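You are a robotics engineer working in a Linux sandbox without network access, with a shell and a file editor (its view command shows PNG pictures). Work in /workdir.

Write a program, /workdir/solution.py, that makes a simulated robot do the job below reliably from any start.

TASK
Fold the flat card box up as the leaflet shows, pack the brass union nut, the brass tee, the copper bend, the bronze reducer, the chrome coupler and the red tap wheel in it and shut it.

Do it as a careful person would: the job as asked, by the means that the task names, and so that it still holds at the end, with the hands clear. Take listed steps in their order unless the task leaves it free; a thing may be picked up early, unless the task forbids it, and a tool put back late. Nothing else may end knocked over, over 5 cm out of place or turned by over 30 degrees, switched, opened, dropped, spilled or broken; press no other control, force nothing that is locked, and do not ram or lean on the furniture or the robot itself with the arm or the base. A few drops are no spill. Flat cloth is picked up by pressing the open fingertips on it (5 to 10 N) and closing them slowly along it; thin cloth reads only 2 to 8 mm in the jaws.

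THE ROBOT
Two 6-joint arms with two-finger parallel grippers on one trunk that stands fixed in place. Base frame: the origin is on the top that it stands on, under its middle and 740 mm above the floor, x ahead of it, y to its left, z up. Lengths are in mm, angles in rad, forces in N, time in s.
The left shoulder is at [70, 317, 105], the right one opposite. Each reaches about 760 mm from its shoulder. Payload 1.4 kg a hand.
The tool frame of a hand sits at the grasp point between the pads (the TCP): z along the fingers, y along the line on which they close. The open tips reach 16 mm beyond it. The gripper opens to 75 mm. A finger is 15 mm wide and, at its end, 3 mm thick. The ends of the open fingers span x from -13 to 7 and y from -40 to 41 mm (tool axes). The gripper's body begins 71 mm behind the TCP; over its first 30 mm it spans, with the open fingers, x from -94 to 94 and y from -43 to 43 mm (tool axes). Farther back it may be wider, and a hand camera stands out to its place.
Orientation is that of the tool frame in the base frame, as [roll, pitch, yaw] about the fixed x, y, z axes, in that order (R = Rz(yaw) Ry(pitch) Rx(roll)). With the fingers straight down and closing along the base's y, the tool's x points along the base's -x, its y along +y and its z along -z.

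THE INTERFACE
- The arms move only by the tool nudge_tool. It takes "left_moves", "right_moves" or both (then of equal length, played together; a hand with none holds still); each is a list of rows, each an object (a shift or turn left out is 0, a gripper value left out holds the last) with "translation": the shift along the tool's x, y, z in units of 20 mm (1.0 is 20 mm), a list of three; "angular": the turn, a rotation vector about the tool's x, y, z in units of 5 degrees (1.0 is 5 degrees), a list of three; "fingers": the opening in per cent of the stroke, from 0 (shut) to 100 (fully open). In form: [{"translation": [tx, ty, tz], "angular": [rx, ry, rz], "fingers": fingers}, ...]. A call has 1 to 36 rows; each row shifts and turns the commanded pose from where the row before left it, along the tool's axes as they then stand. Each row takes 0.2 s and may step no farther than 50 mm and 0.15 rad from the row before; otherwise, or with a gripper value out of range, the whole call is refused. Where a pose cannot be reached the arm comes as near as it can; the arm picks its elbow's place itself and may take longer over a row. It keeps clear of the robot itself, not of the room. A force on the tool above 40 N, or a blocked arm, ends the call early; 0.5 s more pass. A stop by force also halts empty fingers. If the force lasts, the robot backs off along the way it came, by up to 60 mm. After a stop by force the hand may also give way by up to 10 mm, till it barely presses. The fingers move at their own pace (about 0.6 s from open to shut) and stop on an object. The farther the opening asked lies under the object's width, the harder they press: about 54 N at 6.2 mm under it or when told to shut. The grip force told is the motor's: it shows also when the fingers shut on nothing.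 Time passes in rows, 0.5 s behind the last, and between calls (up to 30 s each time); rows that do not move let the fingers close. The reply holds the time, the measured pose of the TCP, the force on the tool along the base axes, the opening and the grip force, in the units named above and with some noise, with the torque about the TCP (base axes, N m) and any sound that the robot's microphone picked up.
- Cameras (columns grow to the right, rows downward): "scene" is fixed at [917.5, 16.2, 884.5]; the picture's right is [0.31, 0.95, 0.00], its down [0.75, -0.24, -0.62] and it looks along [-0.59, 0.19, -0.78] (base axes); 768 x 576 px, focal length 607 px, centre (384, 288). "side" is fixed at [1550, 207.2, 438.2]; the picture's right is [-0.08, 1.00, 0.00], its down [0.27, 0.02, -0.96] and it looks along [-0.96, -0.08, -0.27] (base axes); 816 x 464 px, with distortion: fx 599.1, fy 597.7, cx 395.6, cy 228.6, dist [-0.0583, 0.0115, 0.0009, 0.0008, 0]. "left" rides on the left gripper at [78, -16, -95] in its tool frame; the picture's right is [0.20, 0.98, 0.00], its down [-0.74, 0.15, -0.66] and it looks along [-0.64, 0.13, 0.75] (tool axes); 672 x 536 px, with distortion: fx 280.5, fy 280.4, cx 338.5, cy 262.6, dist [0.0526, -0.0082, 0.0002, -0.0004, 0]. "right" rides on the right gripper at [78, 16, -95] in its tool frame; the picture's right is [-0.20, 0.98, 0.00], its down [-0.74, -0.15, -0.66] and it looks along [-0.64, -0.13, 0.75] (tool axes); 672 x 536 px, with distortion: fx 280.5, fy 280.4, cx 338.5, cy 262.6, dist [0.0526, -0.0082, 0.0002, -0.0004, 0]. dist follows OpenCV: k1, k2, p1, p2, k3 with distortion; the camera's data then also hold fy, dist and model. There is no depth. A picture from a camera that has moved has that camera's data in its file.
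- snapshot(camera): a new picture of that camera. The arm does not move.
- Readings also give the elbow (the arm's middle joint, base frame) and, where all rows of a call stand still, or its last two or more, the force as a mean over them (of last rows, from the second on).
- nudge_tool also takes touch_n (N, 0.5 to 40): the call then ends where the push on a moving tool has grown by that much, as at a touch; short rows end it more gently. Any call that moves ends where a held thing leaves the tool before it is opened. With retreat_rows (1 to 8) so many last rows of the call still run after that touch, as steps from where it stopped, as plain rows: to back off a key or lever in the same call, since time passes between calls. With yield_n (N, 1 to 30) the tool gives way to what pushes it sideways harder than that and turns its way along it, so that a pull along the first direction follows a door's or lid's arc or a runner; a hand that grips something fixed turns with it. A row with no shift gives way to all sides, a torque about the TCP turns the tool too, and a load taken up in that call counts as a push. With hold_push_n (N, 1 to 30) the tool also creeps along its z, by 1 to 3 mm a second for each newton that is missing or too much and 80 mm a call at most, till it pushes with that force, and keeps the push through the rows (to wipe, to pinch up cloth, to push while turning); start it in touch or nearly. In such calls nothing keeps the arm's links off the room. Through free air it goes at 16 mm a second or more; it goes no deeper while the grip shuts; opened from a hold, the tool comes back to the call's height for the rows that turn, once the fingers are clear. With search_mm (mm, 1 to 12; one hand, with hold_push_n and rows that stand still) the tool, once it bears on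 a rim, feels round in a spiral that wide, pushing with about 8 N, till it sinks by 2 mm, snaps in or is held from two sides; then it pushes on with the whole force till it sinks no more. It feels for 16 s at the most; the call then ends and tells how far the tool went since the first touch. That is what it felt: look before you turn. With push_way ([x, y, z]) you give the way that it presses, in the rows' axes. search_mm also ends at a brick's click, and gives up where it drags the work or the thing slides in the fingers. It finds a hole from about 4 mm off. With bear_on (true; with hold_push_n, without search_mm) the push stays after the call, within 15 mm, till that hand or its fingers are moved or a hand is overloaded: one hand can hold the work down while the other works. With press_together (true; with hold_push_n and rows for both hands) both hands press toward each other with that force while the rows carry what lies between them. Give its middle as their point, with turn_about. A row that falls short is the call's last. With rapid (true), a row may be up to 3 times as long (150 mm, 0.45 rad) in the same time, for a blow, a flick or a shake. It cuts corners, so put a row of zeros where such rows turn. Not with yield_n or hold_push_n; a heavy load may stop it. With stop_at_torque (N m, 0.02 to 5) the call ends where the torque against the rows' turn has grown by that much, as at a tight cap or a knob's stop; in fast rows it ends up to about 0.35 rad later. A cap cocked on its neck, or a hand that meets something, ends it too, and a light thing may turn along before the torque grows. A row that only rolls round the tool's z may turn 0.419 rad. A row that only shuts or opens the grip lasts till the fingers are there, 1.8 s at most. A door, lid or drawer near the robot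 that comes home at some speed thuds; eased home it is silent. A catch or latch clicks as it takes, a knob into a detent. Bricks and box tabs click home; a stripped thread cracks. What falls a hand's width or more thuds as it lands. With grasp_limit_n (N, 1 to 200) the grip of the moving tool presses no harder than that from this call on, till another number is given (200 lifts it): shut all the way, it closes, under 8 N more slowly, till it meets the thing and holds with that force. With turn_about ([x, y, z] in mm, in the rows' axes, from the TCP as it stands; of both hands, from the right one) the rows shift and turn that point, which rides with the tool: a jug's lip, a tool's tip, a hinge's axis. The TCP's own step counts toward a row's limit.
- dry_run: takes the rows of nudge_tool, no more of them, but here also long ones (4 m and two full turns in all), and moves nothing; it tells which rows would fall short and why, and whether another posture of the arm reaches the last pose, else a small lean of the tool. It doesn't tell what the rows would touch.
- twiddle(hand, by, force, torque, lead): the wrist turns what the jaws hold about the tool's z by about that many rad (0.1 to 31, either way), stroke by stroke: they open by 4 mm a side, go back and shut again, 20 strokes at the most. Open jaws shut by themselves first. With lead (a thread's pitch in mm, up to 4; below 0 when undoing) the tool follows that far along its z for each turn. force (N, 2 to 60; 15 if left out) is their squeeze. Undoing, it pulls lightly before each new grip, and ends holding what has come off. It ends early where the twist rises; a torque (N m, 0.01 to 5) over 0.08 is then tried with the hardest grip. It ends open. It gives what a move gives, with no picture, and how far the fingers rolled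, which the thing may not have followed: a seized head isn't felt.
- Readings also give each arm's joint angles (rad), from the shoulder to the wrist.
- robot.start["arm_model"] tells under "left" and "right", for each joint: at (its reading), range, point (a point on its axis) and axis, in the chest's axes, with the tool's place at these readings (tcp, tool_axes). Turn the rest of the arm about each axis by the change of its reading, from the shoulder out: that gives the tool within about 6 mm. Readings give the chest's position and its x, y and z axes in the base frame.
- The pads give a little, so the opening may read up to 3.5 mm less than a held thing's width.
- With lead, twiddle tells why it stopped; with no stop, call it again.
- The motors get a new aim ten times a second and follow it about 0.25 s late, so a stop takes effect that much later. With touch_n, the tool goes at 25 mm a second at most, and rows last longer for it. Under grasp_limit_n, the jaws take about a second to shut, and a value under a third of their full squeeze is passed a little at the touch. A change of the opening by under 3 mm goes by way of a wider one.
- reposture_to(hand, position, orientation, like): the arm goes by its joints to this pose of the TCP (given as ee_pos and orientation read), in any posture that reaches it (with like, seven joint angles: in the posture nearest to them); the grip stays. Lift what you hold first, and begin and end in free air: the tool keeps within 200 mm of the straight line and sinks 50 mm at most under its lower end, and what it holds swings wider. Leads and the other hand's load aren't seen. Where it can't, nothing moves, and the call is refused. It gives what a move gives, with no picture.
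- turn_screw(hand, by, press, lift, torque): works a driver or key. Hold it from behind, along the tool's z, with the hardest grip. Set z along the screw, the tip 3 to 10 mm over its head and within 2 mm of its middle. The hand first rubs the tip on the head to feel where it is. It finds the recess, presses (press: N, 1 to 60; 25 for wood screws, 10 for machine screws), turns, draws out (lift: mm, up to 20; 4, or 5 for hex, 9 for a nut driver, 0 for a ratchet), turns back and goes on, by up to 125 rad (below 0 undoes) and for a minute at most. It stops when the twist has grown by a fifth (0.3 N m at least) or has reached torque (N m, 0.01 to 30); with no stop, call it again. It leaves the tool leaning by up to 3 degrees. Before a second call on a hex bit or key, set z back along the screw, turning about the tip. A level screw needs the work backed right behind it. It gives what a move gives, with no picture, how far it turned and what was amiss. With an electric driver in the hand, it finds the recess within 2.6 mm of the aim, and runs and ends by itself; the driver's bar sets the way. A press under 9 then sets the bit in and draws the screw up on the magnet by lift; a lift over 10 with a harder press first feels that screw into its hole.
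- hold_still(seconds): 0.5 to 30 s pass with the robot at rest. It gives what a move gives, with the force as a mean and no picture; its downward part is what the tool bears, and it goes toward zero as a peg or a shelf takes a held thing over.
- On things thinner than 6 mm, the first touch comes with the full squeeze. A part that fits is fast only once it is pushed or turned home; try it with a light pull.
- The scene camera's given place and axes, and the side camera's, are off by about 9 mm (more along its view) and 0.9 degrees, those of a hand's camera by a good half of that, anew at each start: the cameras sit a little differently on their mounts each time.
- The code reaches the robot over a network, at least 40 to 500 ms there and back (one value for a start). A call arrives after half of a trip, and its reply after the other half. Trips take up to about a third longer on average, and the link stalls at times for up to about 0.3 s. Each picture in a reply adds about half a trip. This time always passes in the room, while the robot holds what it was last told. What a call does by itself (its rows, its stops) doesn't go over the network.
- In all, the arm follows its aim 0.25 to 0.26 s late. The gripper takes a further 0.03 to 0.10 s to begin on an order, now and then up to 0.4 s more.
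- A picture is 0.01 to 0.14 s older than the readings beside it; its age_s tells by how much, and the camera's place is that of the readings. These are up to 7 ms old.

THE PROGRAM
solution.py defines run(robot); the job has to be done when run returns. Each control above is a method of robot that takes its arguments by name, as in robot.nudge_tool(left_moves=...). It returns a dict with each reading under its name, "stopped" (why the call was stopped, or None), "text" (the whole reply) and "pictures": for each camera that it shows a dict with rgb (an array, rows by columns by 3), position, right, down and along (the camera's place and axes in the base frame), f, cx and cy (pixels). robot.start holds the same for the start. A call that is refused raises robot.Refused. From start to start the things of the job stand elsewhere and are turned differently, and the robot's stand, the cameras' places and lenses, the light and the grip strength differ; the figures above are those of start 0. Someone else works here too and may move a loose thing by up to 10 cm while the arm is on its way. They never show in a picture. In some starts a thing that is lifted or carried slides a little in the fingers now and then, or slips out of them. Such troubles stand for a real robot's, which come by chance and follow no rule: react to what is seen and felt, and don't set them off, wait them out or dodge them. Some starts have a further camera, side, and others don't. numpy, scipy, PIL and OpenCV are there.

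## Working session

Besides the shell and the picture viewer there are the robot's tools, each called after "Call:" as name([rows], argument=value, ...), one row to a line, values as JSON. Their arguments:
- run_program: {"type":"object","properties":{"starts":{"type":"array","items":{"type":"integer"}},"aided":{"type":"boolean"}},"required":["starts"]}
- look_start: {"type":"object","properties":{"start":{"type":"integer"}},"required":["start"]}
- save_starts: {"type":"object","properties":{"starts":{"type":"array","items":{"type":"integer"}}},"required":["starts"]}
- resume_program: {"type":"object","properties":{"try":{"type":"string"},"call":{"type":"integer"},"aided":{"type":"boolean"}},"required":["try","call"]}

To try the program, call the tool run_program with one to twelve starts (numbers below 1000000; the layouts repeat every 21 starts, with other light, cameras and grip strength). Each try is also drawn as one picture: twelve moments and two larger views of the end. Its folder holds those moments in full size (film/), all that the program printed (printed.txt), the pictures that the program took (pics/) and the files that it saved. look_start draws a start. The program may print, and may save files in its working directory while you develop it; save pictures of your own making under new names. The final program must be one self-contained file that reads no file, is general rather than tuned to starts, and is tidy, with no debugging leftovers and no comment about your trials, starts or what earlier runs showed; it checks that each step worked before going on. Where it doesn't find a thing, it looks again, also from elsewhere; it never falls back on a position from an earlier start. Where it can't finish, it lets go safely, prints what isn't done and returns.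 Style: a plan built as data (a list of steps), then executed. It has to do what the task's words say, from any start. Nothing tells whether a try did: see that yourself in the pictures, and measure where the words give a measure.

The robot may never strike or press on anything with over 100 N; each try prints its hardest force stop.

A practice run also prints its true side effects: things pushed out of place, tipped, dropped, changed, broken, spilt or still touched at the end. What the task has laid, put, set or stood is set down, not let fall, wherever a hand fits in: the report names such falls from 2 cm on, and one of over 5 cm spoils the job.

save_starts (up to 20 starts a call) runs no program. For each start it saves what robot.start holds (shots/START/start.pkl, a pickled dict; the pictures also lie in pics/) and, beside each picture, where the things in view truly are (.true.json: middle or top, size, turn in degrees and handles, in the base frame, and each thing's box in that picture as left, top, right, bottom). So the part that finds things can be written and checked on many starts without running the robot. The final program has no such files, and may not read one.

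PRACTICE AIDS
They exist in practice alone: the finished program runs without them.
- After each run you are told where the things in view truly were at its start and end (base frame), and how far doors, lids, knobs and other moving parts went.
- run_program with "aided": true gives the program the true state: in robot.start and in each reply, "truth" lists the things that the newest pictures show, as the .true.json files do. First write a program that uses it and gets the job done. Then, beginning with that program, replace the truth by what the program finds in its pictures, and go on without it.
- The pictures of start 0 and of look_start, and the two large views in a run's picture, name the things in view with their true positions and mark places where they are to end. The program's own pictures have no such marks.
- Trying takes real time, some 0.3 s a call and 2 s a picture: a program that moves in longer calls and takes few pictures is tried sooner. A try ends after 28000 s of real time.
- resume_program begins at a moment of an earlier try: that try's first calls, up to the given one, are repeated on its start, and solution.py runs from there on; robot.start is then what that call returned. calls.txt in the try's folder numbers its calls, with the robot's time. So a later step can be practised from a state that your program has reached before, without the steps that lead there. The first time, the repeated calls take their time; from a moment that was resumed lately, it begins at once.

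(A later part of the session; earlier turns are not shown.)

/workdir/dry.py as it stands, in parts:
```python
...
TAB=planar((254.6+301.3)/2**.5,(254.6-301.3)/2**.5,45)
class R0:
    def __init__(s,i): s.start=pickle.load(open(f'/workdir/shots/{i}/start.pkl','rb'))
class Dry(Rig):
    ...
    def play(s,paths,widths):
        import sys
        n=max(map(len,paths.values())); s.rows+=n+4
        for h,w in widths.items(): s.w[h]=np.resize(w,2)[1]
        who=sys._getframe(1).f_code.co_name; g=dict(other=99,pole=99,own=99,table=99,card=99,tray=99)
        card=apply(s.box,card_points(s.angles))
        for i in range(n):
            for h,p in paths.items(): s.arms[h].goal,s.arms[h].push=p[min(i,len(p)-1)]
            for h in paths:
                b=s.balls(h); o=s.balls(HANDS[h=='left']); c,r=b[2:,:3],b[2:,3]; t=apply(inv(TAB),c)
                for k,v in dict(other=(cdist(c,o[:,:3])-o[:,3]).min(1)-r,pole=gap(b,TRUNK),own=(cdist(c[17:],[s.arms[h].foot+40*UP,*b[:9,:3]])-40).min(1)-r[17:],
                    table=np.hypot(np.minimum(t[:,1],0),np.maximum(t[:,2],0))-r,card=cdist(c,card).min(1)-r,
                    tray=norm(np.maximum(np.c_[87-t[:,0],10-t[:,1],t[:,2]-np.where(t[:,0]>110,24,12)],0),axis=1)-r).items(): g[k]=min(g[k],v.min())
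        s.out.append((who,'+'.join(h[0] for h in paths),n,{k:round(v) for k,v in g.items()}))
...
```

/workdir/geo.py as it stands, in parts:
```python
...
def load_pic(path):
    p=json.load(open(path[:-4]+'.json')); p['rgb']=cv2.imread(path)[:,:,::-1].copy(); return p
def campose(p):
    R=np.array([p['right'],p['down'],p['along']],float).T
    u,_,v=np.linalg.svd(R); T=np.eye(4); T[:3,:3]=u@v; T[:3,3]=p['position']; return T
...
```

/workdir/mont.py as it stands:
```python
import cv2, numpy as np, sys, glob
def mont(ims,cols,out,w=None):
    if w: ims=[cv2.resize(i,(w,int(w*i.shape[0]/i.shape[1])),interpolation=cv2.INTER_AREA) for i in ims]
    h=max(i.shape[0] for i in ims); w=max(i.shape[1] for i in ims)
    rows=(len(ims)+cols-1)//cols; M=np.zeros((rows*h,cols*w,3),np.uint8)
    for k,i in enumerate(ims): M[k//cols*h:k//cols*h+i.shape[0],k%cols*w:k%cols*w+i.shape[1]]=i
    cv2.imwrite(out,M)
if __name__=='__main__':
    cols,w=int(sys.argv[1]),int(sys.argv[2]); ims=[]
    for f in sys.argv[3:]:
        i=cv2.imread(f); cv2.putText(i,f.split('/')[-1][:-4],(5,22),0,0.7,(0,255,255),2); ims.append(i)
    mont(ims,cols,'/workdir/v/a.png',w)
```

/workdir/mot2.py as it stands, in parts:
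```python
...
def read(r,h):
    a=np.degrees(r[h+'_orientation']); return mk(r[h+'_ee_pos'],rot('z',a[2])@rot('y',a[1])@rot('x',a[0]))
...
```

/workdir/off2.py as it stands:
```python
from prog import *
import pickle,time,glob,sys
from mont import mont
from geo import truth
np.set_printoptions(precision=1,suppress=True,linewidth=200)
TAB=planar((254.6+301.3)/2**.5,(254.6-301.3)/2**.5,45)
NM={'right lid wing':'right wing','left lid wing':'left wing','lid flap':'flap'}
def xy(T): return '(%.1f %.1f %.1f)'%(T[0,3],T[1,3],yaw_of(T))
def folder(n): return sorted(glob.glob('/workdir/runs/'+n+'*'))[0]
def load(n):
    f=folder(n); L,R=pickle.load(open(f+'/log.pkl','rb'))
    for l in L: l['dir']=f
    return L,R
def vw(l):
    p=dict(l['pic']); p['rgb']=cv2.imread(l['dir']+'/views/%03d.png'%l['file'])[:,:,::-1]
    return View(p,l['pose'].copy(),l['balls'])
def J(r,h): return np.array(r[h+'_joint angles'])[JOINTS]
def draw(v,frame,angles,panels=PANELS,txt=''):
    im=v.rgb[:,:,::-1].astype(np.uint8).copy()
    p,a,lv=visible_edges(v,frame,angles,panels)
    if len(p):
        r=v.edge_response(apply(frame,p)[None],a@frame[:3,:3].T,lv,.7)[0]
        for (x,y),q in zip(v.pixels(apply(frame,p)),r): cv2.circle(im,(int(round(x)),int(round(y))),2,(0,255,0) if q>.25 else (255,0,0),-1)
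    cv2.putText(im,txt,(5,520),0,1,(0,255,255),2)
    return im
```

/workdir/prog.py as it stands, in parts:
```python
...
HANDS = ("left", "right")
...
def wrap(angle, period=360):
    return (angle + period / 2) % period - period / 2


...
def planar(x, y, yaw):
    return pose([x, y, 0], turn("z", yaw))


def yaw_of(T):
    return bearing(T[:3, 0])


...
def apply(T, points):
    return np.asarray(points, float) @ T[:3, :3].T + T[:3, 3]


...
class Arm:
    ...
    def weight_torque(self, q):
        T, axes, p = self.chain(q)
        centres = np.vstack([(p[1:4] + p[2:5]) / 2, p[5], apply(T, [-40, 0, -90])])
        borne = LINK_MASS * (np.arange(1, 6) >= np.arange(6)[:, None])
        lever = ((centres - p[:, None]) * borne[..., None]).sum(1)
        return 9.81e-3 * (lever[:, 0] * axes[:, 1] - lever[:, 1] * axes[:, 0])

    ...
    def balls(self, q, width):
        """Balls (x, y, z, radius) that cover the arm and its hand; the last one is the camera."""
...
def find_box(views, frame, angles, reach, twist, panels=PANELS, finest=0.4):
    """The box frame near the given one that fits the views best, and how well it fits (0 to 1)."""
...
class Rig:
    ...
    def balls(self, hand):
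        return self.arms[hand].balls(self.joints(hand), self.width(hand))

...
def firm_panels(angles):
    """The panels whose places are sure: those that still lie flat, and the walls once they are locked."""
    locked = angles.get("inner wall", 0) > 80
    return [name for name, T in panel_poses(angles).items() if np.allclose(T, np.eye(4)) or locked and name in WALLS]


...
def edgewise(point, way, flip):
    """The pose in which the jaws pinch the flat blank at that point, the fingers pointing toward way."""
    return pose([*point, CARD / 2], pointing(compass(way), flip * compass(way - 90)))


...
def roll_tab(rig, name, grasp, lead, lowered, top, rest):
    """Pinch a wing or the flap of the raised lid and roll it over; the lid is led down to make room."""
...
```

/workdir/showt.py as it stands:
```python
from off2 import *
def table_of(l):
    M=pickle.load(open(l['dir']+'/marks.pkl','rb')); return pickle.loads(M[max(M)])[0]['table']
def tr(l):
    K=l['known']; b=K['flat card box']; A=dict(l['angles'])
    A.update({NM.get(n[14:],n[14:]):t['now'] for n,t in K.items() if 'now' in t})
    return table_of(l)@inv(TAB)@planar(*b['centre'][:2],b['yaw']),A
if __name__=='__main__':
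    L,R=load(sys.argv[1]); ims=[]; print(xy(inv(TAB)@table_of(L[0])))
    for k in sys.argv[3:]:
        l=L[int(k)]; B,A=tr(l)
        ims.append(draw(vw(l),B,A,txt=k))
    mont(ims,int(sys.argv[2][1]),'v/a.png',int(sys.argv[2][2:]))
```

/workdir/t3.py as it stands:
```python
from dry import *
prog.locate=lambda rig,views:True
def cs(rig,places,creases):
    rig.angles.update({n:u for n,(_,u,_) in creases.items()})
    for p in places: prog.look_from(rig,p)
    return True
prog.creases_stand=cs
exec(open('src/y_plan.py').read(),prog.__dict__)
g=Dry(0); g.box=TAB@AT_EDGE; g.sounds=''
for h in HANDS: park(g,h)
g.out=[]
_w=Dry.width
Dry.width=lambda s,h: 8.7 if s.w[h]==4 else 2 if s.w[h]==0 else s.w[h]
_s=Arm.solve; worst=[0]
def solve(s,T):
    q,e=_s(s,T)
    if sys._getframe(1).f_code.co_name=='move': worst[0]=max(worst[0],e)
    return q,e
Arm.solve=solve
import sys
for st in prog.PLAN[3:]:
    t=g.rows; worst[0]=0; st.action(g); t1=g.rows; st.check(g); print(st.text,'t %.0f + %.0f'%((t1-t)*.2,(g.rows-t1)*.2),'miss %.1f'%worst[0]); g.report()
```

View /workdir/v/a.png

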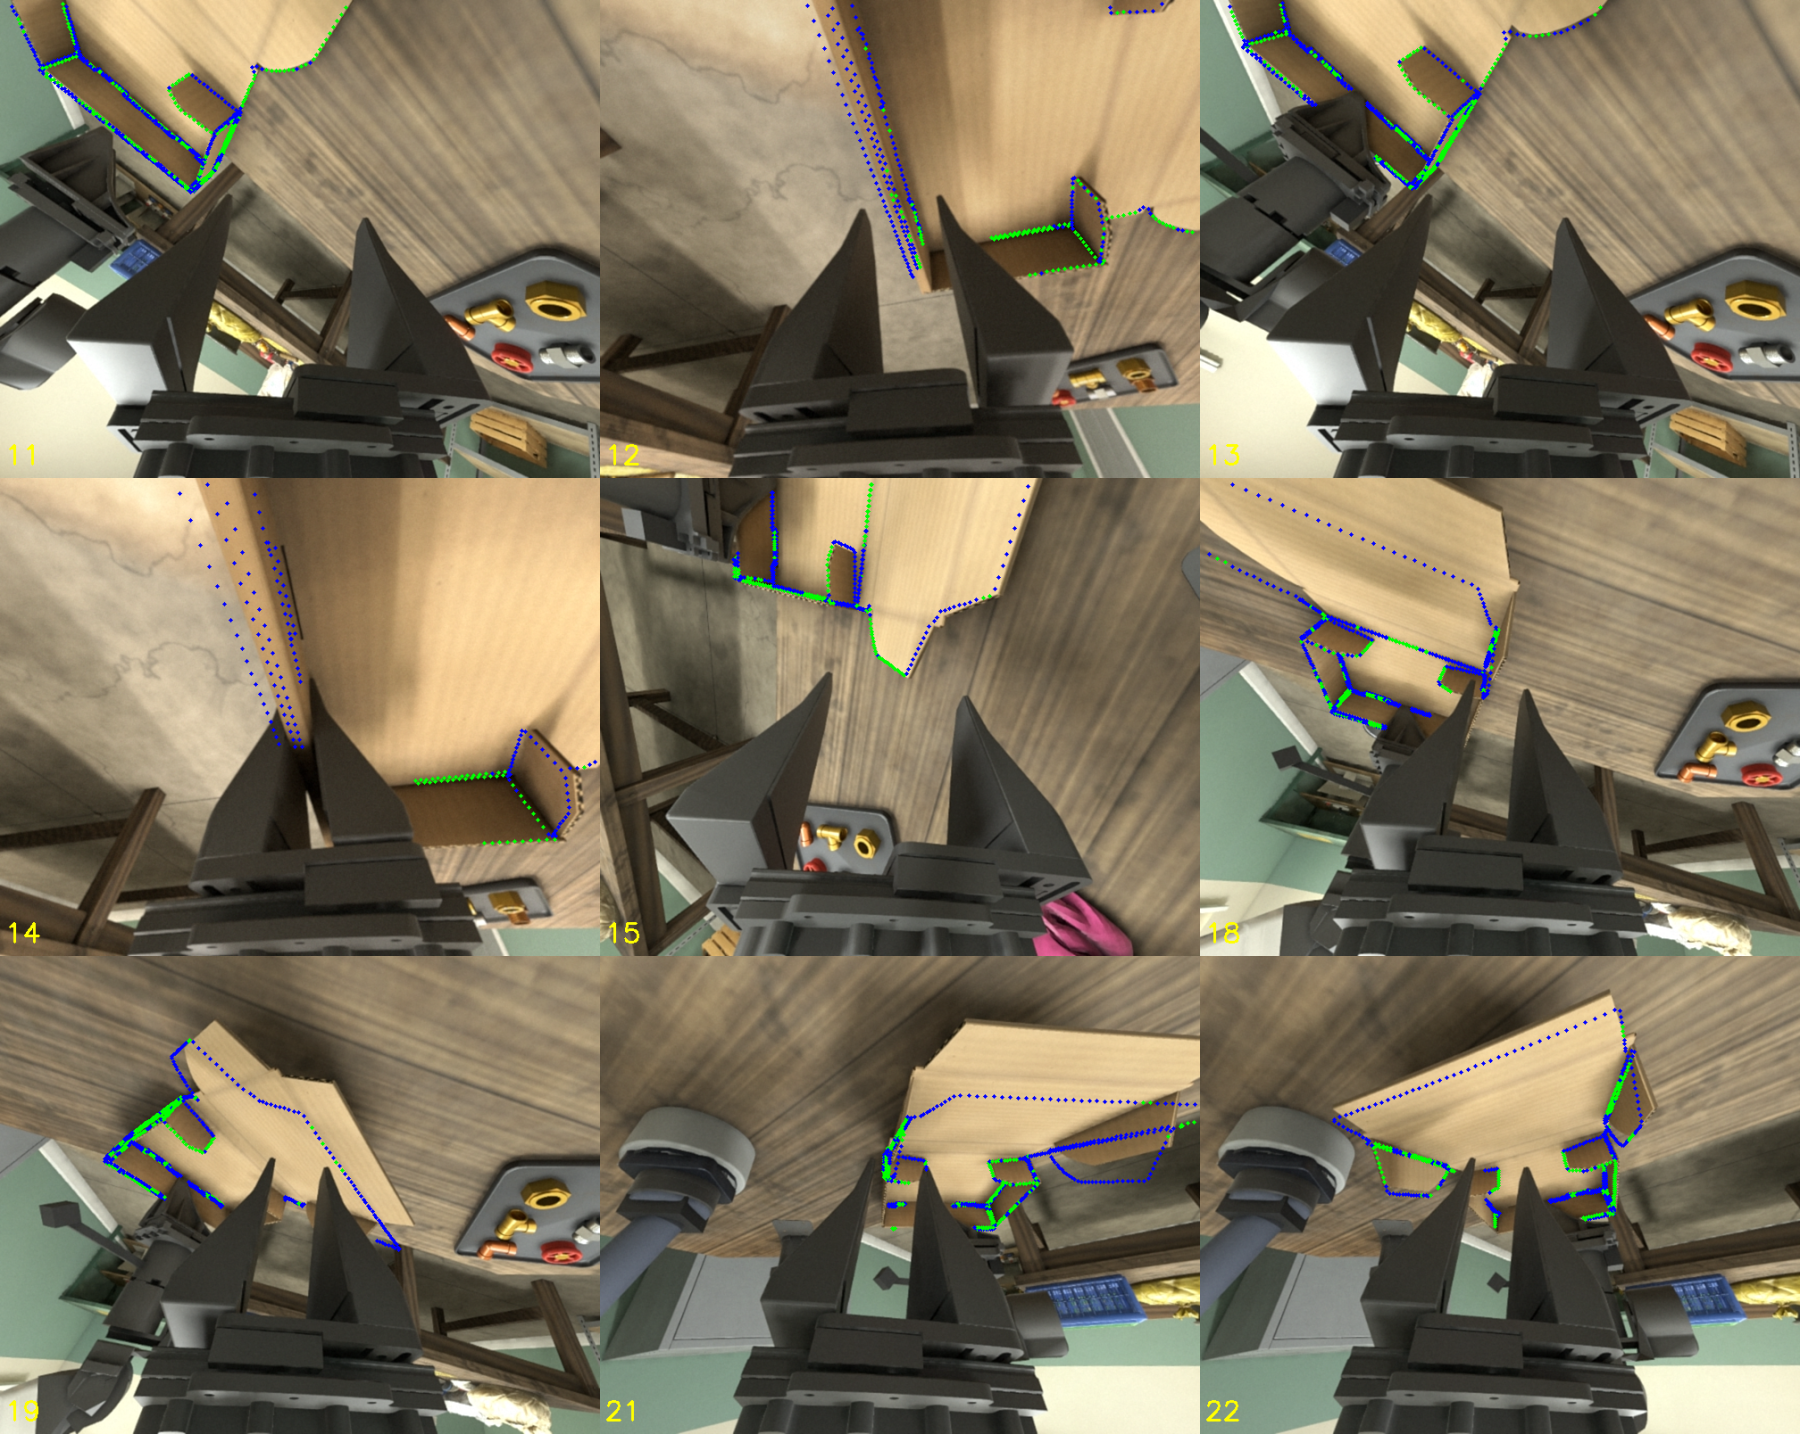

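```bash
cd /workdir; cat > t4.py <<'E'
from off2 import *
np.set_printoptions(precision=2)
for runs in (['046','048','049'],['045'],):
  R=[]
  for n in runs:
    try: R+=load(n)[1]; f=folder(n)
    except Exception as e: print(n,e)
  M=pickle.load(open(f+'/marks.pkl','rb')); arms=pickle.loads(M[max(M)])[0]['arms']
  for h in HANDS:
    S=[r for r in R if r['h']==h and norm(r['push'])==0 and r['at'][2,3]>55 and abs(r['err']).max()<2.5]
    E=np.array([r['err'] for r in S]); D=np.array([r['drag'] for r in S]); W=np.array([arms[h].weight_torque(r['q']) for r in S])
    print(runs,h,len(S))
    for j in range(6):
        A=np.c_[D[:,j],W[:,j],np.ones(len(S))]; x=np.linalg.lstsq(A,E[:,j],rcond=1e-6)[0]
        A2=A[:,:2]; x2=np.linalg.lstsq(A2,E[:,j],rcond=1e-6)[0]
        print('  j',j,'mean %.2f sd %.2f'%(E[:,j].mean(),E[:,j].std()),'fit',x,'res %.2f'%(E[:,j]-A@x).std(),x2,'res %.2f'%(E[:,j]-A2@x2).std(),'W %.1f..%.1f'%(W[:,j].min(),W[:,j].max()))
print(np.degrees(arms['right'].limits))
E
python3 t4.py
```

```text
['046', '048', '049'] left 62
  j 0 mean -0.01 sd 0.24 fit [-0.03  0.   -0.02] res 0.24 [-0.02  0.  ] res 0.24 W 0.0..0.0
  j 1 mean 0.29 sd 0.67 fit [ 0.23 -0.11  1.14] res 0.56 [0.09 0.02] res 0.69 W -1.9..12.8
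  j 2 mean -0.19 sd 0.68 fit [ 0.17  0.   -0.16] res 0.66 [ 0.17 -0.03] res 0.66 W 4.1..5.9
  j 3 mean 0.34 sd 0.66 fit [-0.05  0.13  0.31] res 0.66 [0.01 0.6 ] res 0.68 W -0.6..1.0
  j 4 mean 0.13 sd 0.71 fit [ 0.19  2.4  -0.14] res 0.57 [0.22 2.12] res 0.57 W -0.4..0.5
  j 5 mean -0.06 sd 0.51 fit [ 0.06  7.65 -0.02] res 0.51 [0.07 8.62] res 0.51 W -0.0..0.0
['046', '048', '049'] right 46
  j 0 mean -0.01 sd 0.24 fit [ 0.11  0.   -0.  ] res 0.21 [0.11 0.  ] res 0.21 W 0.0..0.0
  j 1 mean -0.03 sd 0.34 fit [ 0.07  0.06 -0.37] res 0.28 [0.14 0.01] res 0.30 W -0.4..10.9
  j 2 mean 0.20 sd 0.41 fit [ 0.1   0.11 -0.38] res 0.39 [0.11 0.04] res 0.40 W 4.5..6.1
  j 3 mean -0.14 sd 0.29 fit [ 0.05  0.29 -0.28] res 0.28 [-0.03 -0.15] res 0.31 W -0.3..1.1
  j 4 mean -0.20 sd 0.42 fit [-0.1   0.12 -0.21] res 0.41 [-0.1  -0.25] res 0.42 W -0.3..0.5
  j 5 mean -0.06 sd 0.29 fit [ 0.08  5.1  -0.04] res 0.28 [0.09 6.64] res 0.28 W -0.0..0.0
['045'] left 13
  j 0 mean -0.12 sd 0.28 fit [ 0.21  0.   -0.12] res 0.22 [0.22 0.  ] res 0.22 W 0.0..0.0
  j 1 mean 0.06 sd 0.29 fit [ 0.27 -0.03  0.22] res 0.22 [ 0.22 -0.  ] res 0.23 W 2.5..10.2
  j 2 mean 0.00 sd 0.44 fit [ 0.45 -1.5   8.18] res 0.36 [0.27 0.03] res 0.37 W 5.2..5.5
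  j 3 mean -0.08 sd 0.24 fit [ 0.21  0.25 -0.26] res 0.18 [ 0.12 -0.37] res 0.20 W 0.2..0.5
  j 4 mean -0.31 sd 0.27 fit [ 0.38  2.48 -0.09] res 0.19 [0.46 2.88] res 0.19 W -0.2..0.2
  j 5 mean -0.17 sd 0.34 fit [  0.37 -67.68  -0.12] res 0.19 [  0.4  -58.35] res 0.20 W -0.0..0.0
['045'] right 13
  j 0 mean -0.19 sd 0.15 fit [ 0.13  0.   -0.1 ] res 0.12 [0.21 0.  ] res 0.13 W 0.0..0.0
  j 1 mean -0.03 sd 0.19 fit [-0.17  0.13 -0.92] res 0.16 [ 0.01 -0.  ] res 0.19 W 5.1..8.5
  j 2 mean -0.07 sd 0.20 fit [-0.14  1.72 -9.36] res 0.16 [ 0.03 -0.01] res 0.20 W 5.1..5.6
  j 3 mean -0.04 sd 0.18 fit [ 0.09  0.04 -0.1 ] res 0.17 [ 0.07 -0.2 ] res 0.17 W 0.3..0.5
  j 4 mean -0.27 sd 0.26 fit [ 0.27  2.08 -0.29] res 0.21 [0.2  1.83] res 0.21 W -0.2..0.2
  j 5 mean -0.17 sd 0.22 fit [ 0.1  -2.79 -0.11] res 0.21 [  0.19 -26.15] res 0.21 W -0.0..0.0
[[-148.  173.]
 [ -88.  118.]
 [   2.  175.]
 [ -88.   88.]
 [   2.  178.]
 [-118.  118.]]
```

```bash
cd /workdir; cat > t5.py <<'E'
from showt import *
L,R=load('049')
M=pickle.load(open(folder('049')+'/marks.pkl','rb')); arms=pickle.loads(M[max(M)])[0]['arms']
for k in (11,12,13,14,15,16,17,18,19,20,21,22,23):
    l=L[k]; B,A=tr(l); v=vw(l)
    A2=dict(l['angles']); A2.update({'wall top':A['wall top'],'inner wall':A['inner wall'],'left side':88,'right side':88})
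    Rr=inv(B)@arms['right'].tip(J(l['r'],'right'))
    o=[]
    for P in (firm_panels(A2),firm_panels(A2)+['left back ear','right back ear'],[p for p in firm_panels(A2)+['left back ear','right back ear'] if p not in('wall top','inner wall')]):
        f,q=find_box([v],B@planar(5,-4,1),A2,24,6,P); o.append(xy(inv(B)@f)+' %.2f'%q)
    print(k,l['cam'],'R at',Rr[:3,3],'%.1f'%wrap(yaw_of(Rr),180),*o)
E
python3 t5.py
```

```text
11 left R at [ -0.8 -58.   66.7] -3.6 (0.3 6.4 -0.2) 0.26 (0.3 6.4 -0.3) 0.25 (1.1 1.9 0.2) 0.25
12 right R at [ -0.8 -58.   66.7] -3.6 (-0.4 8.6 -1.0) 0.28 (0.9 2.0 0.2) 0.27 (-1.2 4.9 -1.3) 0.32
13 left R at [ -9.3 -61.9   7.6] 0.1 (1.1 3.4 0.0) 0.29 (1.1 3.4 -0.0) 0.27 (1.2 2.7 0.2) 0.28
14 right R at [ -9.3 -61.9   7.6] 0.1 (0.4 3.4 -0.2) 0.36 (0.4 3.4 -0.2) 0.35 (1.0 3.3 -0.0) 0.42
15 left R at [ -9.8 -61.7   7.7] -0.1 (1.1 3.4 0.3) 0.31 (1.9 2.7 -0.5) 0.28 (1.9 2.7 -0.5) 0.29
16 left R at [ -9.6 -62.8   7.3] 0.6 (-0.4 2.7 1.5) 0.30 (1.1 5.0 0.0) 0.25 (-1.9 5.7 -2.7) 0.25
17 right R at [ -9.6 -62.8   7.3] 0.6 (-3.4 2.6 0.5) 0.33 (-2.6 1.8 -0.2) 0.30 (-3.4 1.1 -0.7) 0.40
18 left R at [ -9.8 -62.7   7.5] 0.5 (3.9 14.7 2.0) 0.26 (4.7 14.0 1.2) 0.22 (4.1 3.5 0.7) 0.21
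19 left R at [-10.7 -65.3   7.7] -0.6 (3.3 13.2 0.7) 0.29 (0.2 11.6 0.5) 0.25 (0.4 1.9 -0.3) 0.29
20 right R at [-10.7 -65.3   7.7] -0.6 (-2.5 0.1 -1.3) 0.31 (-1.7 0.0 -1.3) 0.29 (-2.5 -0.5 -1.3) 0.31
21 left R at [-11.4 -64.7   8. ] -1.4 (1.0 10.2 -2.0) 0.33 (0.4 5.7 -1.0) 0.31 (1.1 1.9 -1.0) 0.33
22 left R at [ -9.8 -62.9   7.5] 0.2 (0.2 14.6 -0.3) 0.23 (0.2 13.8 -0.3) 0.23 (-1.4 16.9 -2.3) 0.17
23 right R at [ -9.8 -62.9   7.5] 0.2 (-1.1 2.6 0.5) 0.29 (-3.4 1.8 -0.3) 0.28 (-2.6 1.8 -0.2) 0.39
```

```bash
cd /workdir; cat geo.py | head -50; python3 mont.py 5 380 $(for i in $(seq 0 19); do echo shots/$i/pics/000_scene.png; done)
```

```text
import numpy as np, cv2, json, pickle
from scipy.spatial.transform import Rotation as Rot
def load_pic(path):
    p=json.load(open(path[:-4]+'.json')); p['rgb']=cv2.imread(path)[:,:,::-1].copy(); return p
def campose(p):
    R=np.array([p['right'],p['down'],p['along']],float).T
    u,_,v=np.linalg.svd(R); T=np.eye(4); T[:3,:3]=u@v; T[:3,3]=p['position']; return T
def project(p,T,X):
    c=(np.asarray(X,float)-T[:3,3])@T[:3,:3]
    z=np.maximum(c[...,2],1e-3); x=c[...,0]/z; y=c[...,1]/z
    d=p.get('dist')
    if d is not None:
        r2=np.minimum(x*x+y*y,3.5); k=1+d[0]*r2+d[1]*r2*r2+d[4]*r2**3
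        x,y=x*k+2*d[2]*x*y+d[3]*(r2+2*x*x), y*k+d[2]*(r2+2*y*y)+2*d[3]*x*y
    return np.stack([p['f']*x+p['cx'],p.get('fy',p['f'])*y+p['cy']],-1)
def boxT(c,yaw):
    T=np.eye(4); T[:3,:3]=Rot.from_euler('z',yaw,degrees=True).as_matrix(); T[:2,3]=c[:2]; return T
def topview(p,T,B,x0,x1,y0,y1,s,z=3):
    xs,ys=np.meshgrid(np.arange(x0,x1,1/s),np.arange(y1,y0,-1/s))
    X=np.stack([xs,ys,np.full_like(xs,z)],-1)@B[:3,:3].T+B[:3,3]
    uv=project(p,T,X).astype(np.float32)
    return cv2.remap(p['rgb'],uv[...,0],uv[...,1],cv2.INTER_CUBIC)
def truth(i):
    T={}
    for c in ['scene','side','left','right']:
        for t in json.load(open(f'/workdir/shots/{i}/pics/000_{c}.true.json'))['things']: T[t['name']]=t
    return T
```

View /workdir/v/a.png

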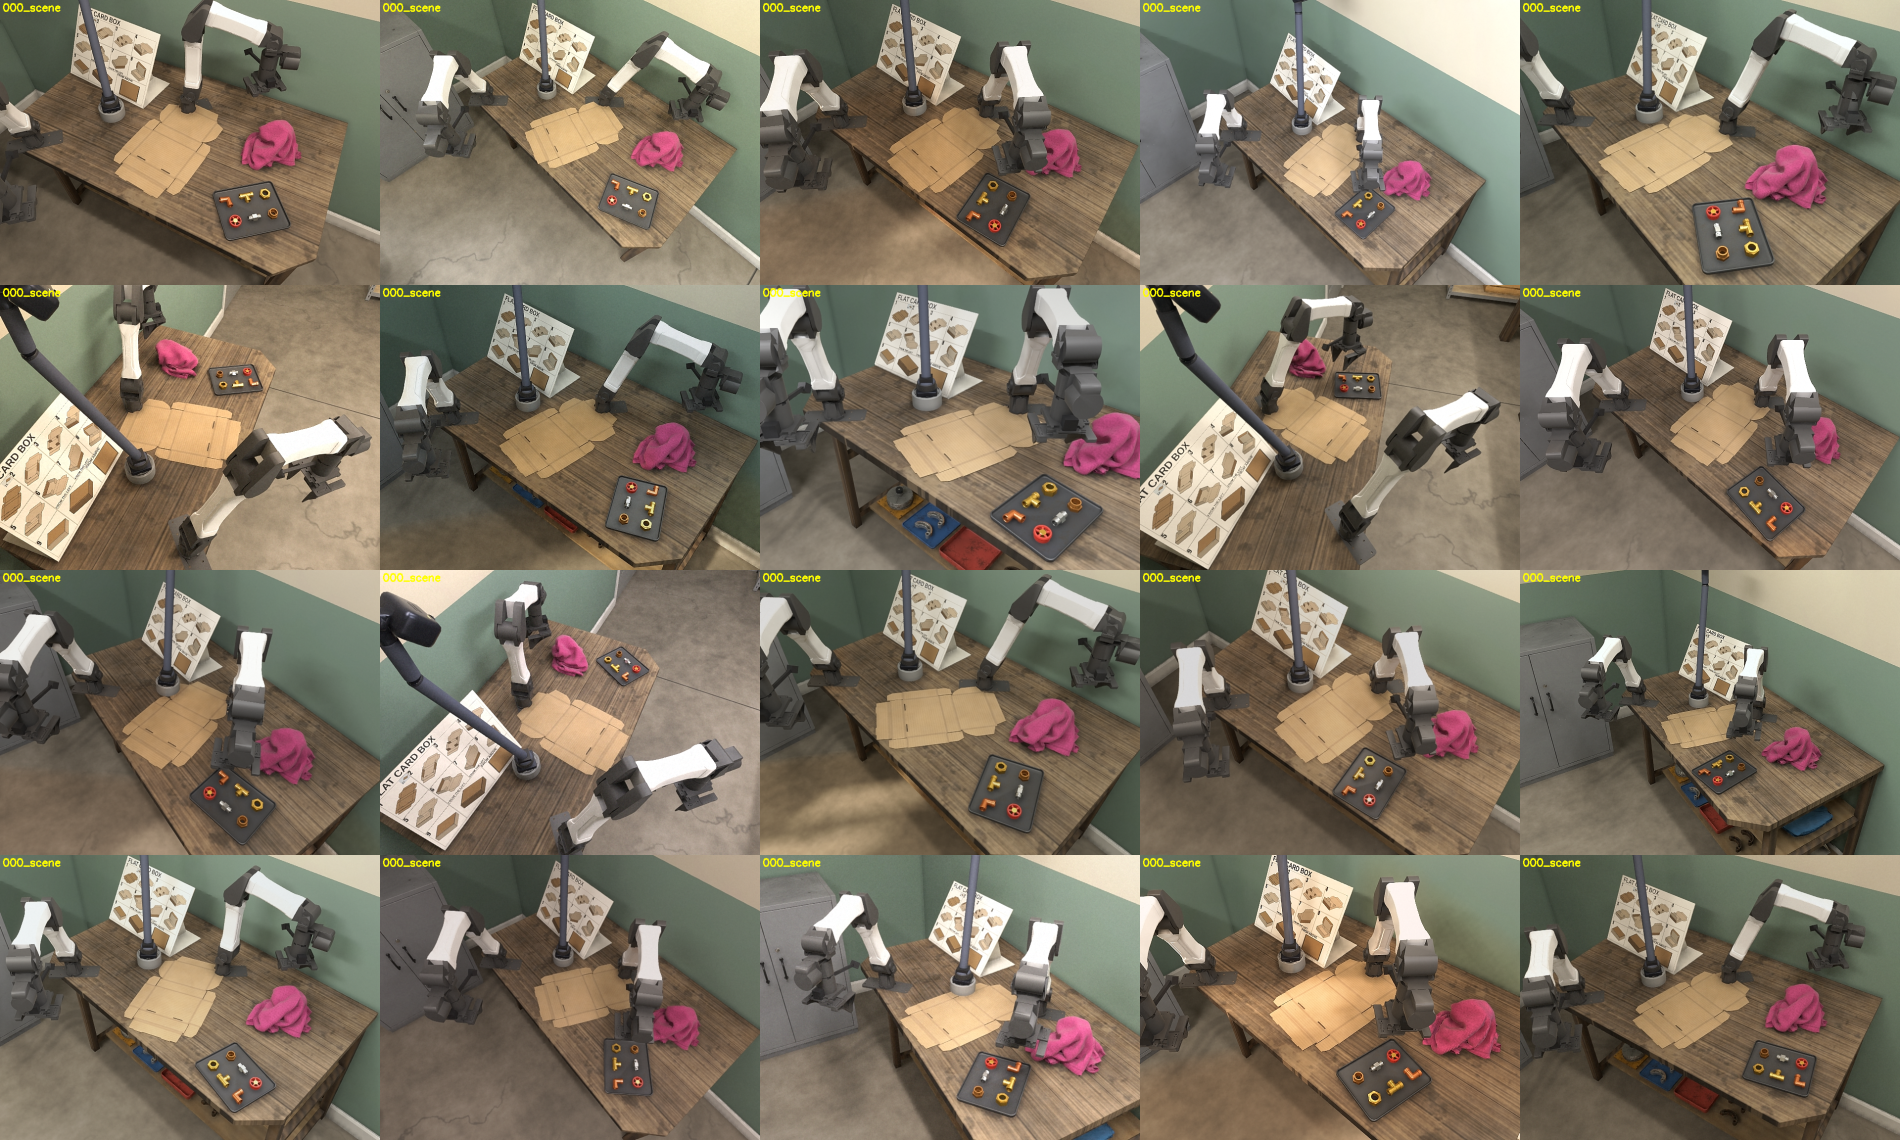

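```bash
cd /workdir; cat > t6.py <<'E'
from showt import *
from geo import load_pic,campose
L,R=load('049')
M=pickle.load(open(folder('049')+'/marks.pkl','rb')); arms=pickle.loads(M[max(M)])[0]['arms']
r=R[-1]; print(r['h'],np.degrees(r['q']))
b=arms['left'].balls(r['q'],62); print(np.c_[apply(inv(TAB),b[:,:3]),b[:,3]][:20])
p=load_pic('shots/0/pics/000_scene.png'); T=campose(p)
def ray(px,z=0):
    d=T[:3,:3]@[(px[0]-p['cx'])/p['f'],(px[1]-p['cy'])/p['f'],1]; X=T[:3,3]+d*(z-T[2,3])/d[2]; return apply(inv(TAB),X)
for n,px in dict(bl=(141,149),br=(291,217),foot=(342,169),back1=(320,125),back2=(703,249),corner=(638,526)).items(): print(n,ray(px))
for z in (200,230,260): print(z,ray((326,70),z),ray((160,8),z))
print('floor/wall',ray((665,435),-740),ray((765,468),-740))
E
python3 t6.py
```

```text
left [-12.3 -57.4 132.4  75.8  57.   37.4]
[[  -3.6  471.6   64.6   38. ]
 [  12.9  460.3  105.5   38. ]
 [  12.9  460.3  105.5   38. ]
 [ -17.8  481.2  129.1   38. ]
 [ -48.6  502.1  152.6   38. ]
 [ -79.3  523.   176.2   38. ]
 [-110.   543.9  199.8   38. ]
 [-140.8  564.8  223.3   38. ]
 [-171.5  585.7  246.9   38. ]
 [-183.4  593.8  305.1   38. ]
 [-150.7  571.6  315.1   38. ]
 [-118.   549.4  325.1   38. ]
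 [ -85.4  527.2  335.2   38. ]
 [ -52.7  504.9  345.2   38. ]
 [ -20.   482.7  355.2   38. ]
 [  12.7  460.5  365.2   38. ]
 [  12.7  460.5  365.2   38. ]
 [  71.4  420.5  320.7   38. ]
 [ 110.9  393.7  348.1   38. ]
 [  16.   349.   143.8    7. ]]
bl [-587.5  391.     0. ]
br [-167.5  363.2    0. ]
foot [-148.   539.8   -0. ]
back1 [-271.6  652.2    0. ]
back2 [597.3 657.2   0. ]
corner [603.4  67.4   0. ]
200 [-199.8  587.8  200. ] [-661.   631.4  200. ]
230 [-173.2  547.3  230. ] [-614.3  589.   230. ]
260 [-146.7  506.8  260. ] [-567.5  546.6  260. ]
floor/wall [ 780.3  695.8 -740. ] [1045.9  722.5 -740. ]
```

```bash
cd /workdir; cat s8.py; python3 - <<'E'
s=open('dry.py').read()
s=s.replace("card=99,tray=99)","card=99,tray=99,leaf=99,wall=99,sh=99)")
s=s.replace("table=np.hypot","leaf=cdist(t,LEAF).min(1)-r,wall=680-t[:,1]-r,sh=np.degrees(s.arms[h].goal[1]),table=np.hypot")
s=s.replace("class R0:","LEAF=np.array([(u,363+177*t,235*t) for u in np.arange(-590,-160,15.1) for t in np.linspace(0,1,20)])\nclass R0:")
s=s.replace("tray=8)","tray=8,leaf=50,wall=50,sh=-25)")
open('dry.py','w').write(s)
E
python3 t3.py
```

```text
"placement search"
import sys,itertools,copy
from dry import *
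from multiprocessing import Pool
TR=pickle.load(open('v/trays.pkl','rb'))
def traygap(p,r,top):
    o=[]
    for F in TR:
        l=apply(inv(TAB@F),p); rim=norm(np.maximum(np.c_[abs(l[:,0])-105,abs(l[:,1])-85,l[:,2]-12],0),axis=1)
        it=norm(np.maximum(np.c_[abs(l[:,0])-88,abs(l[:,1])-58,l[:,2]-top],0),axis=1); o.append((np.minimum(rim,it)-r).min())
    return min(o)
class D2(Dry):
    def width(s,h): return 8.7 if s.w[h]==4 else 2 if s.w[h]==0 else s.w[h]
    def travel(s,h,goal,w):
        q,e=s.arms[h].solve(s.box@goal); s.play({h:[(q,NO_PUSH)]},{h:w})
    def play(s,paths,widths):
        n=max(map(len,paths.values())); g=s.g
        for h,w in widths.items(): s.w[h]=np.resize(w,2)[1]
        if not s.on:
            for h,p in paths.items(): s.arms[h].goal,s.arms[h].push=p[-1]
            return
        for i in sorted({*range(0,n,3),n-1}):
            for h,p in paths.items(): s.arms[h].goal,s.arms[h].push=p[min(i,len(p)-1)]
            for h in paths:
                b=s.balls(h); o=s.balls(OTHER[h]); c,r=b[2:,:3],b[2:,3]
                for k,v in dict(other=gap(b,o),pole=gap(b,TRUNK),own=((cdist(c[17:],[s.arms[h].foot+40*UP,*b[:9,:3]])-40).min(1)-r[17:]).min(),tray=traygap(c[17:],r[17:],s.top)).items(): g[k]=min(g.get(k,99),v)
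prog.locate=lambda rig,views:True
prog.place_box=lambda rig,p:None
_s=Arm.solve; W=[0]
def solve(s,T):
    q,e=_s(s,T)
    if sys._getframe(1).f_code.co_name=='move': W[0]=max(W[0],e)
    return q,e
Arm.solve=solve
A0={'left side':88,'right side':88,'front wall':89,'wall top':85,'inner wall':97,**{f'{a} {b} ear':95 for a in('left','right') for b in('front','back')}}
def packing(g):
    for x in (-52,52):
        for y in (36,-17): g.travel('left',pose([x,y,60],upright(-90,15)),40); g.move(left=pose([x,y,5],upright(-90,15)))
JOBS={'lift':({}, {'right wing':0},lift_lid),'rw':({'back wall':38},{'back wall':32},lambda g:crease_wing(g,'right')),
 'lw':({'back wall':36,'right wing':80},{'back wall':32},lambda g:crease_wing(g,'left')),
 'flap':({'back wall':34,'right wing':80,'left wing':80},{'back wall':12},crease_flap),
 'press':({'back wall':25,'right wing':80,'left wing':80,'flap':58},{'back wall':0},lambda g:(press_wing(g,'right'),press_wing(g,'left'))),
 'shut':({'back wall':25,'right wing':90,'left wing':90,'flap':58},{'back wall':20},shut_lid)}
G0=D2(0)
def ev(a):
    job,P=a; g=copy.deepcopy(G0); g.box=TAB@planar(*P); g.on=False; g.g={}; g.top=12 if job=='shut' else 24
    g.angles={**A0,**JOBS[job][0]}; g.travel('right',PINCH,4); g.holder='right'; g.travel('left',pose([60,280,190],upright(-70,30)),75); g.on=True; W[0]=0
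    JOBS[job][2](g); g.g['miss']=W[0]; g.g['card']=traygap(apply(g.box,card_points({**g.angles,**JOBS[job][1]})),0,g.top)
    return {k:round(v) for k,v in g.g.items()}
if __name__=='__main__':
    job=sys.argv[1]; Ps=list(itertools.product(*eval(sys.argv[2])))
    with Pool(2) as p: R=p.map(ev,[(job,P) for P in Ps])
    sc=lambda r:min(r['other']+10,r['pole'],r['own'],r['tray']+5,r['card'],25-4*r['miss'])
    for r,P in sorted(zip(R,Ps),key=lambda x:-sc(x[0]))[:int(sys.argv[3])]: print(job,P,sc(r),r)
raise the left side t 28 + 5 miss 0.2
    2 travel r 7 {'sh': -41}
    3 move r 6 {'sh': -39}
    4 move r 13 {'sh': -27}
    5 move r 1 {'sh': -27}
    10 move r 1 {'other': 24}
    11 move r 1 {'other': 21}
    12 move r 1 {'other': 21}
    13 move r 10 {'other': 24}
raise the right side t 36 + 5 miss 0.2
    5 move l 6 {'tray': -1}
    6 move l 13 {'tray': -1}
    10 move l 2 {'other': 21}
    11 move l 2 {'other': 13}
    12 move l 1 {'other': 7}
    13 move l 1 {'other': 3}
    14 move l 1 {'other': 3}
    15 move l 10 {'other': 6}
fold in the right back ear t 26 + 6 miss 0.2
    2 move l 3 {'tray': 4}
    3 move l 2 {'tray': 7}
fold in the right front ear t 19 + 6 miss 6.0
set the right side upright t 4 + 5 miss 0.1
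fold in the left back ear t 33 + 6 miss 0.2
    18 move r 9 {'other': 8}
    19 travel r 17 {'other': 6}
fold in the left front ear t 20 + 5 miss 0.2
set the left side upright t 6 + 5 miss 0.2
raise the front wall t 24 + 5 miss 0.2
    4 move r 25 {'other': 14}
    5 move r 9 {'other': 23}
fold the wall's top over t 25 + 2 miss 0.1
    5 move r 14 {'other': 21}
lock the inner wall t 44 + 2 miss 3.5
raise the back wall and the lid t 30 + 3 miss 0.1
    12 travel l 13 {'wall': -18, 'sh': -47}
fold in the right wing t 20 + 2 miss 0.1
    0 travel l 14 {'wall': -5, 'sh': -43}
    7 travel l 4 {'wall': -18, 'sh': -47}
fold in the left wing t 24 + 2 miss 0.1
    1 travel l 19 {'wall': -14, 'sh': -50}
    2 move l 4 {'wall': 43, 'sh': -51}
    3 grip l 1 {'wall': 43, 'sh': -49}
    4 move l 28 {'wall': 43, 'sh': -49}
fold in the flap t 21 + 3 miss 0.1
    1 travel l 15 {'wall': -29, 'sh': -65}
    2 move l 4 {'wall': -29, 'sh': -64}
    3 grip l 1 {'wall': -18, 'sh': -60}
    4 move l 19 {'wall': -18, 'sh': -60}
    5 move l 9 {'sh': -29}
    6 grip l 1 {'sh': -29}
    7 move l 2 {'sh': -30}
    8 travel l 11 {'wall': 36, 'sh': -38}
set the right wing upright t 16 + 2 miss 0.1
    1 travel l 6 {'sh': -32}
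    4 move l 8 {'table': -7}
    6 travel l 6 {'wall': -18, 'sh': -47}
set the left wing upright t 14 + 2 miss 0.1
    0 travel l 7 {'wall': 7, 'sh': -41}
    3 move l 8 {'table': -7}
    5 travel l 7 {'wall': -18, 'sh': -47}
raise the lid again t 18 + 3 miss 0.1
    0 travel l 12 {'wall': -15, 'sh': -45}
    2 move l 7 {'sh': -31}
    3 move r+l 8 {'sh': -28}
    4 move l 13 {'sh': -26}
    5 move l 12 {'sh': -27}
    6 travel l 12 {'wall': -18, 'sh': -47}
shut the lid t 46 + 3 miss 0.2
    3 travel l 22 {'wall': -13, 'sh': -44}
    11 move l+r 9 {'other': 23}
    12 move l 6 {'other': 14}
    13 move l+r 7 {'other': 14}
```

```bash
cd /workdir; python3 - <<'E'
s=open('s8.py').read()
s=s.replace("for k,v in dict(other=gap(b,o),","t=apply(inv(TAB),c)\n                for k,v in dict(leaf=(cdist(t,LEAF).min(1)-r).min(),wall=(660-t[:,1]-r).min(),sh=np.degrees(s.arms[h].goal[1]),other=gap(b,o),")
s=s.replace("g.box=TAB@planar(*P);","g.box=TAB@planar(*P[:3]); g.P=P[3:];")
s=s.replace("'flap':({'back wall':34,'right wing':80,'left wing':80},{'back wall':12},crease_flap)","'flap':({'back wall':30,'right wing':80,'left wing':80},{'back wall':12},lambda g:roll_tab(g,'flap',edgewise((g.P[0],257),g.P[1],g.P[2]),g.P[3],12,110,60))")
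s=s.replace("r['card'],25-4*r['miss'])","r['card'],25-4*r['miss'],r['leaf']-20,r['wall']+10)")
open('s8.py','w').write(s)
E
time python3 s8.py flap "[(-120,-90,-60),(35,60),(-40,-20,0,15),(-45,45),(-60,-90,-120),(1,-1),(22,)]" 14
```

```text
flap (-120, 35, -20, 45, -60, -1, 22) 25 {'leaf': 92, 'wall': 46, 'sh': -37, 'other': 72, 'pole': 56, 'own': 55, 'tray': 99, 'miss': 0, 'card': 64}
flap (-120, 35, 0, -45, -120, -1, 22) 25 {'leaf': 65, 'wall': 33, 'sh': -51, 'other': 45, 'pole': 33, 'own': 73, 'tray': 99, 'miss': 0, 'card': 121}
flap (-120, 35, 0, 45, -120, 1, 22) 25 {'leaf': 72, 'wall': 20, 'sh': -38, 'other': 99, 'pole': 99, 'own': 42, 'tray': 66, 'miss': 0, 'card': 121}
flap (-120, 35, 15, 45, -120, -1, 22) 25 {'leaf': 63, 'wall': 42, 'sh': -51, 'other': 49, 'pole': 44, 'own': 42, 'tray': 99, 'miss': 0, 'card': 130}
flap (-120, 60, -20, 45, -60, -1, 22) 25 {'leaf': 76, 'wall': 48, 'sh': -40, 'other': 73, 'pole': 44, 'own': 34, 'tray': 99, 'miss': 0, 'card': 71}
flap (-120, 60, 0, -45, -120, -1, 22) 25 {'leaf': 45, 'wall': 51, 'sh': -55, 'other': 47, 'pole': 28, 'own': 54, 'tray': 99, 'miss': 0, 'card': 117}
flap (-90, 35, 0, 45, -120, 1, 22) 25 {'leaf': 86, 'wall': 57, 'sh': -30, 'other': 99, 'pole': 99, 'own': 46, 'tray': 46, 'miss': 0, 'card': 92}
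flap (-90, 35, 15, 45, -120, -1, 22) 25 {'leaf': 74, 'wall': 15, 'sh': -58, 'other': 44, 'pole': 71, 'own': 45, 'tray': 99, 'miss': 0, 'card': 100}
flap (-90, 60, 0, 45, -120, 1, 22) 25 {'leaf': 75, 'wall': 54, 'sh': -34, 'other': 99, 'pole': 99, 'own': 25, 'tray': 54, 'miss': 0, 'card': 88}
flap (-120, 35, -40, 45, -60, 1, 22) 24 {'leaf': 80, 'wall': 35, 'sh': -37, 'other': 31, 'pole': 99, 'own': 99, 'tray': 46, 'miss': 0, 'card': 24}
flap (-120, 60, -40, -45, -90, 1, 22) 22 {'leaf': 99, 'wall': 77, 'sh': -24, 'other': 32, 'pole': 89, 'own': 50, 'tray': 99, 'miss': 0, 'card': 22}
flap (-120, 60, -40, 45, -60, 1, 22) 22 {'leaf': 61, 'wall': 29, 'sh': -42, 'other': 23, 'pole': 99, 'own': 83, 'tray': 53, 'miss': 0, 'card': 22}
flap (-120, 60, -40, 45, -90, 1, 22) 21 {'leaf': 99, 'wall': 99, 'sh': -4, 'other': 29, 'pole': 99, 'own': 82, 'tray': 52, 'miss': 1, 'card': 22}
flap (-120, 60, 0, 45, -90, -1, 22) 21 {'leaf': 64, 'wall': 74, 'sh': -38, 'other': 50, 'pole': 44, 'own': 33, 'tray': 99, 'miss': 1, 'card': 117}
real	0m46.868s
user	1m29.186s
sys	0m0.164s
```

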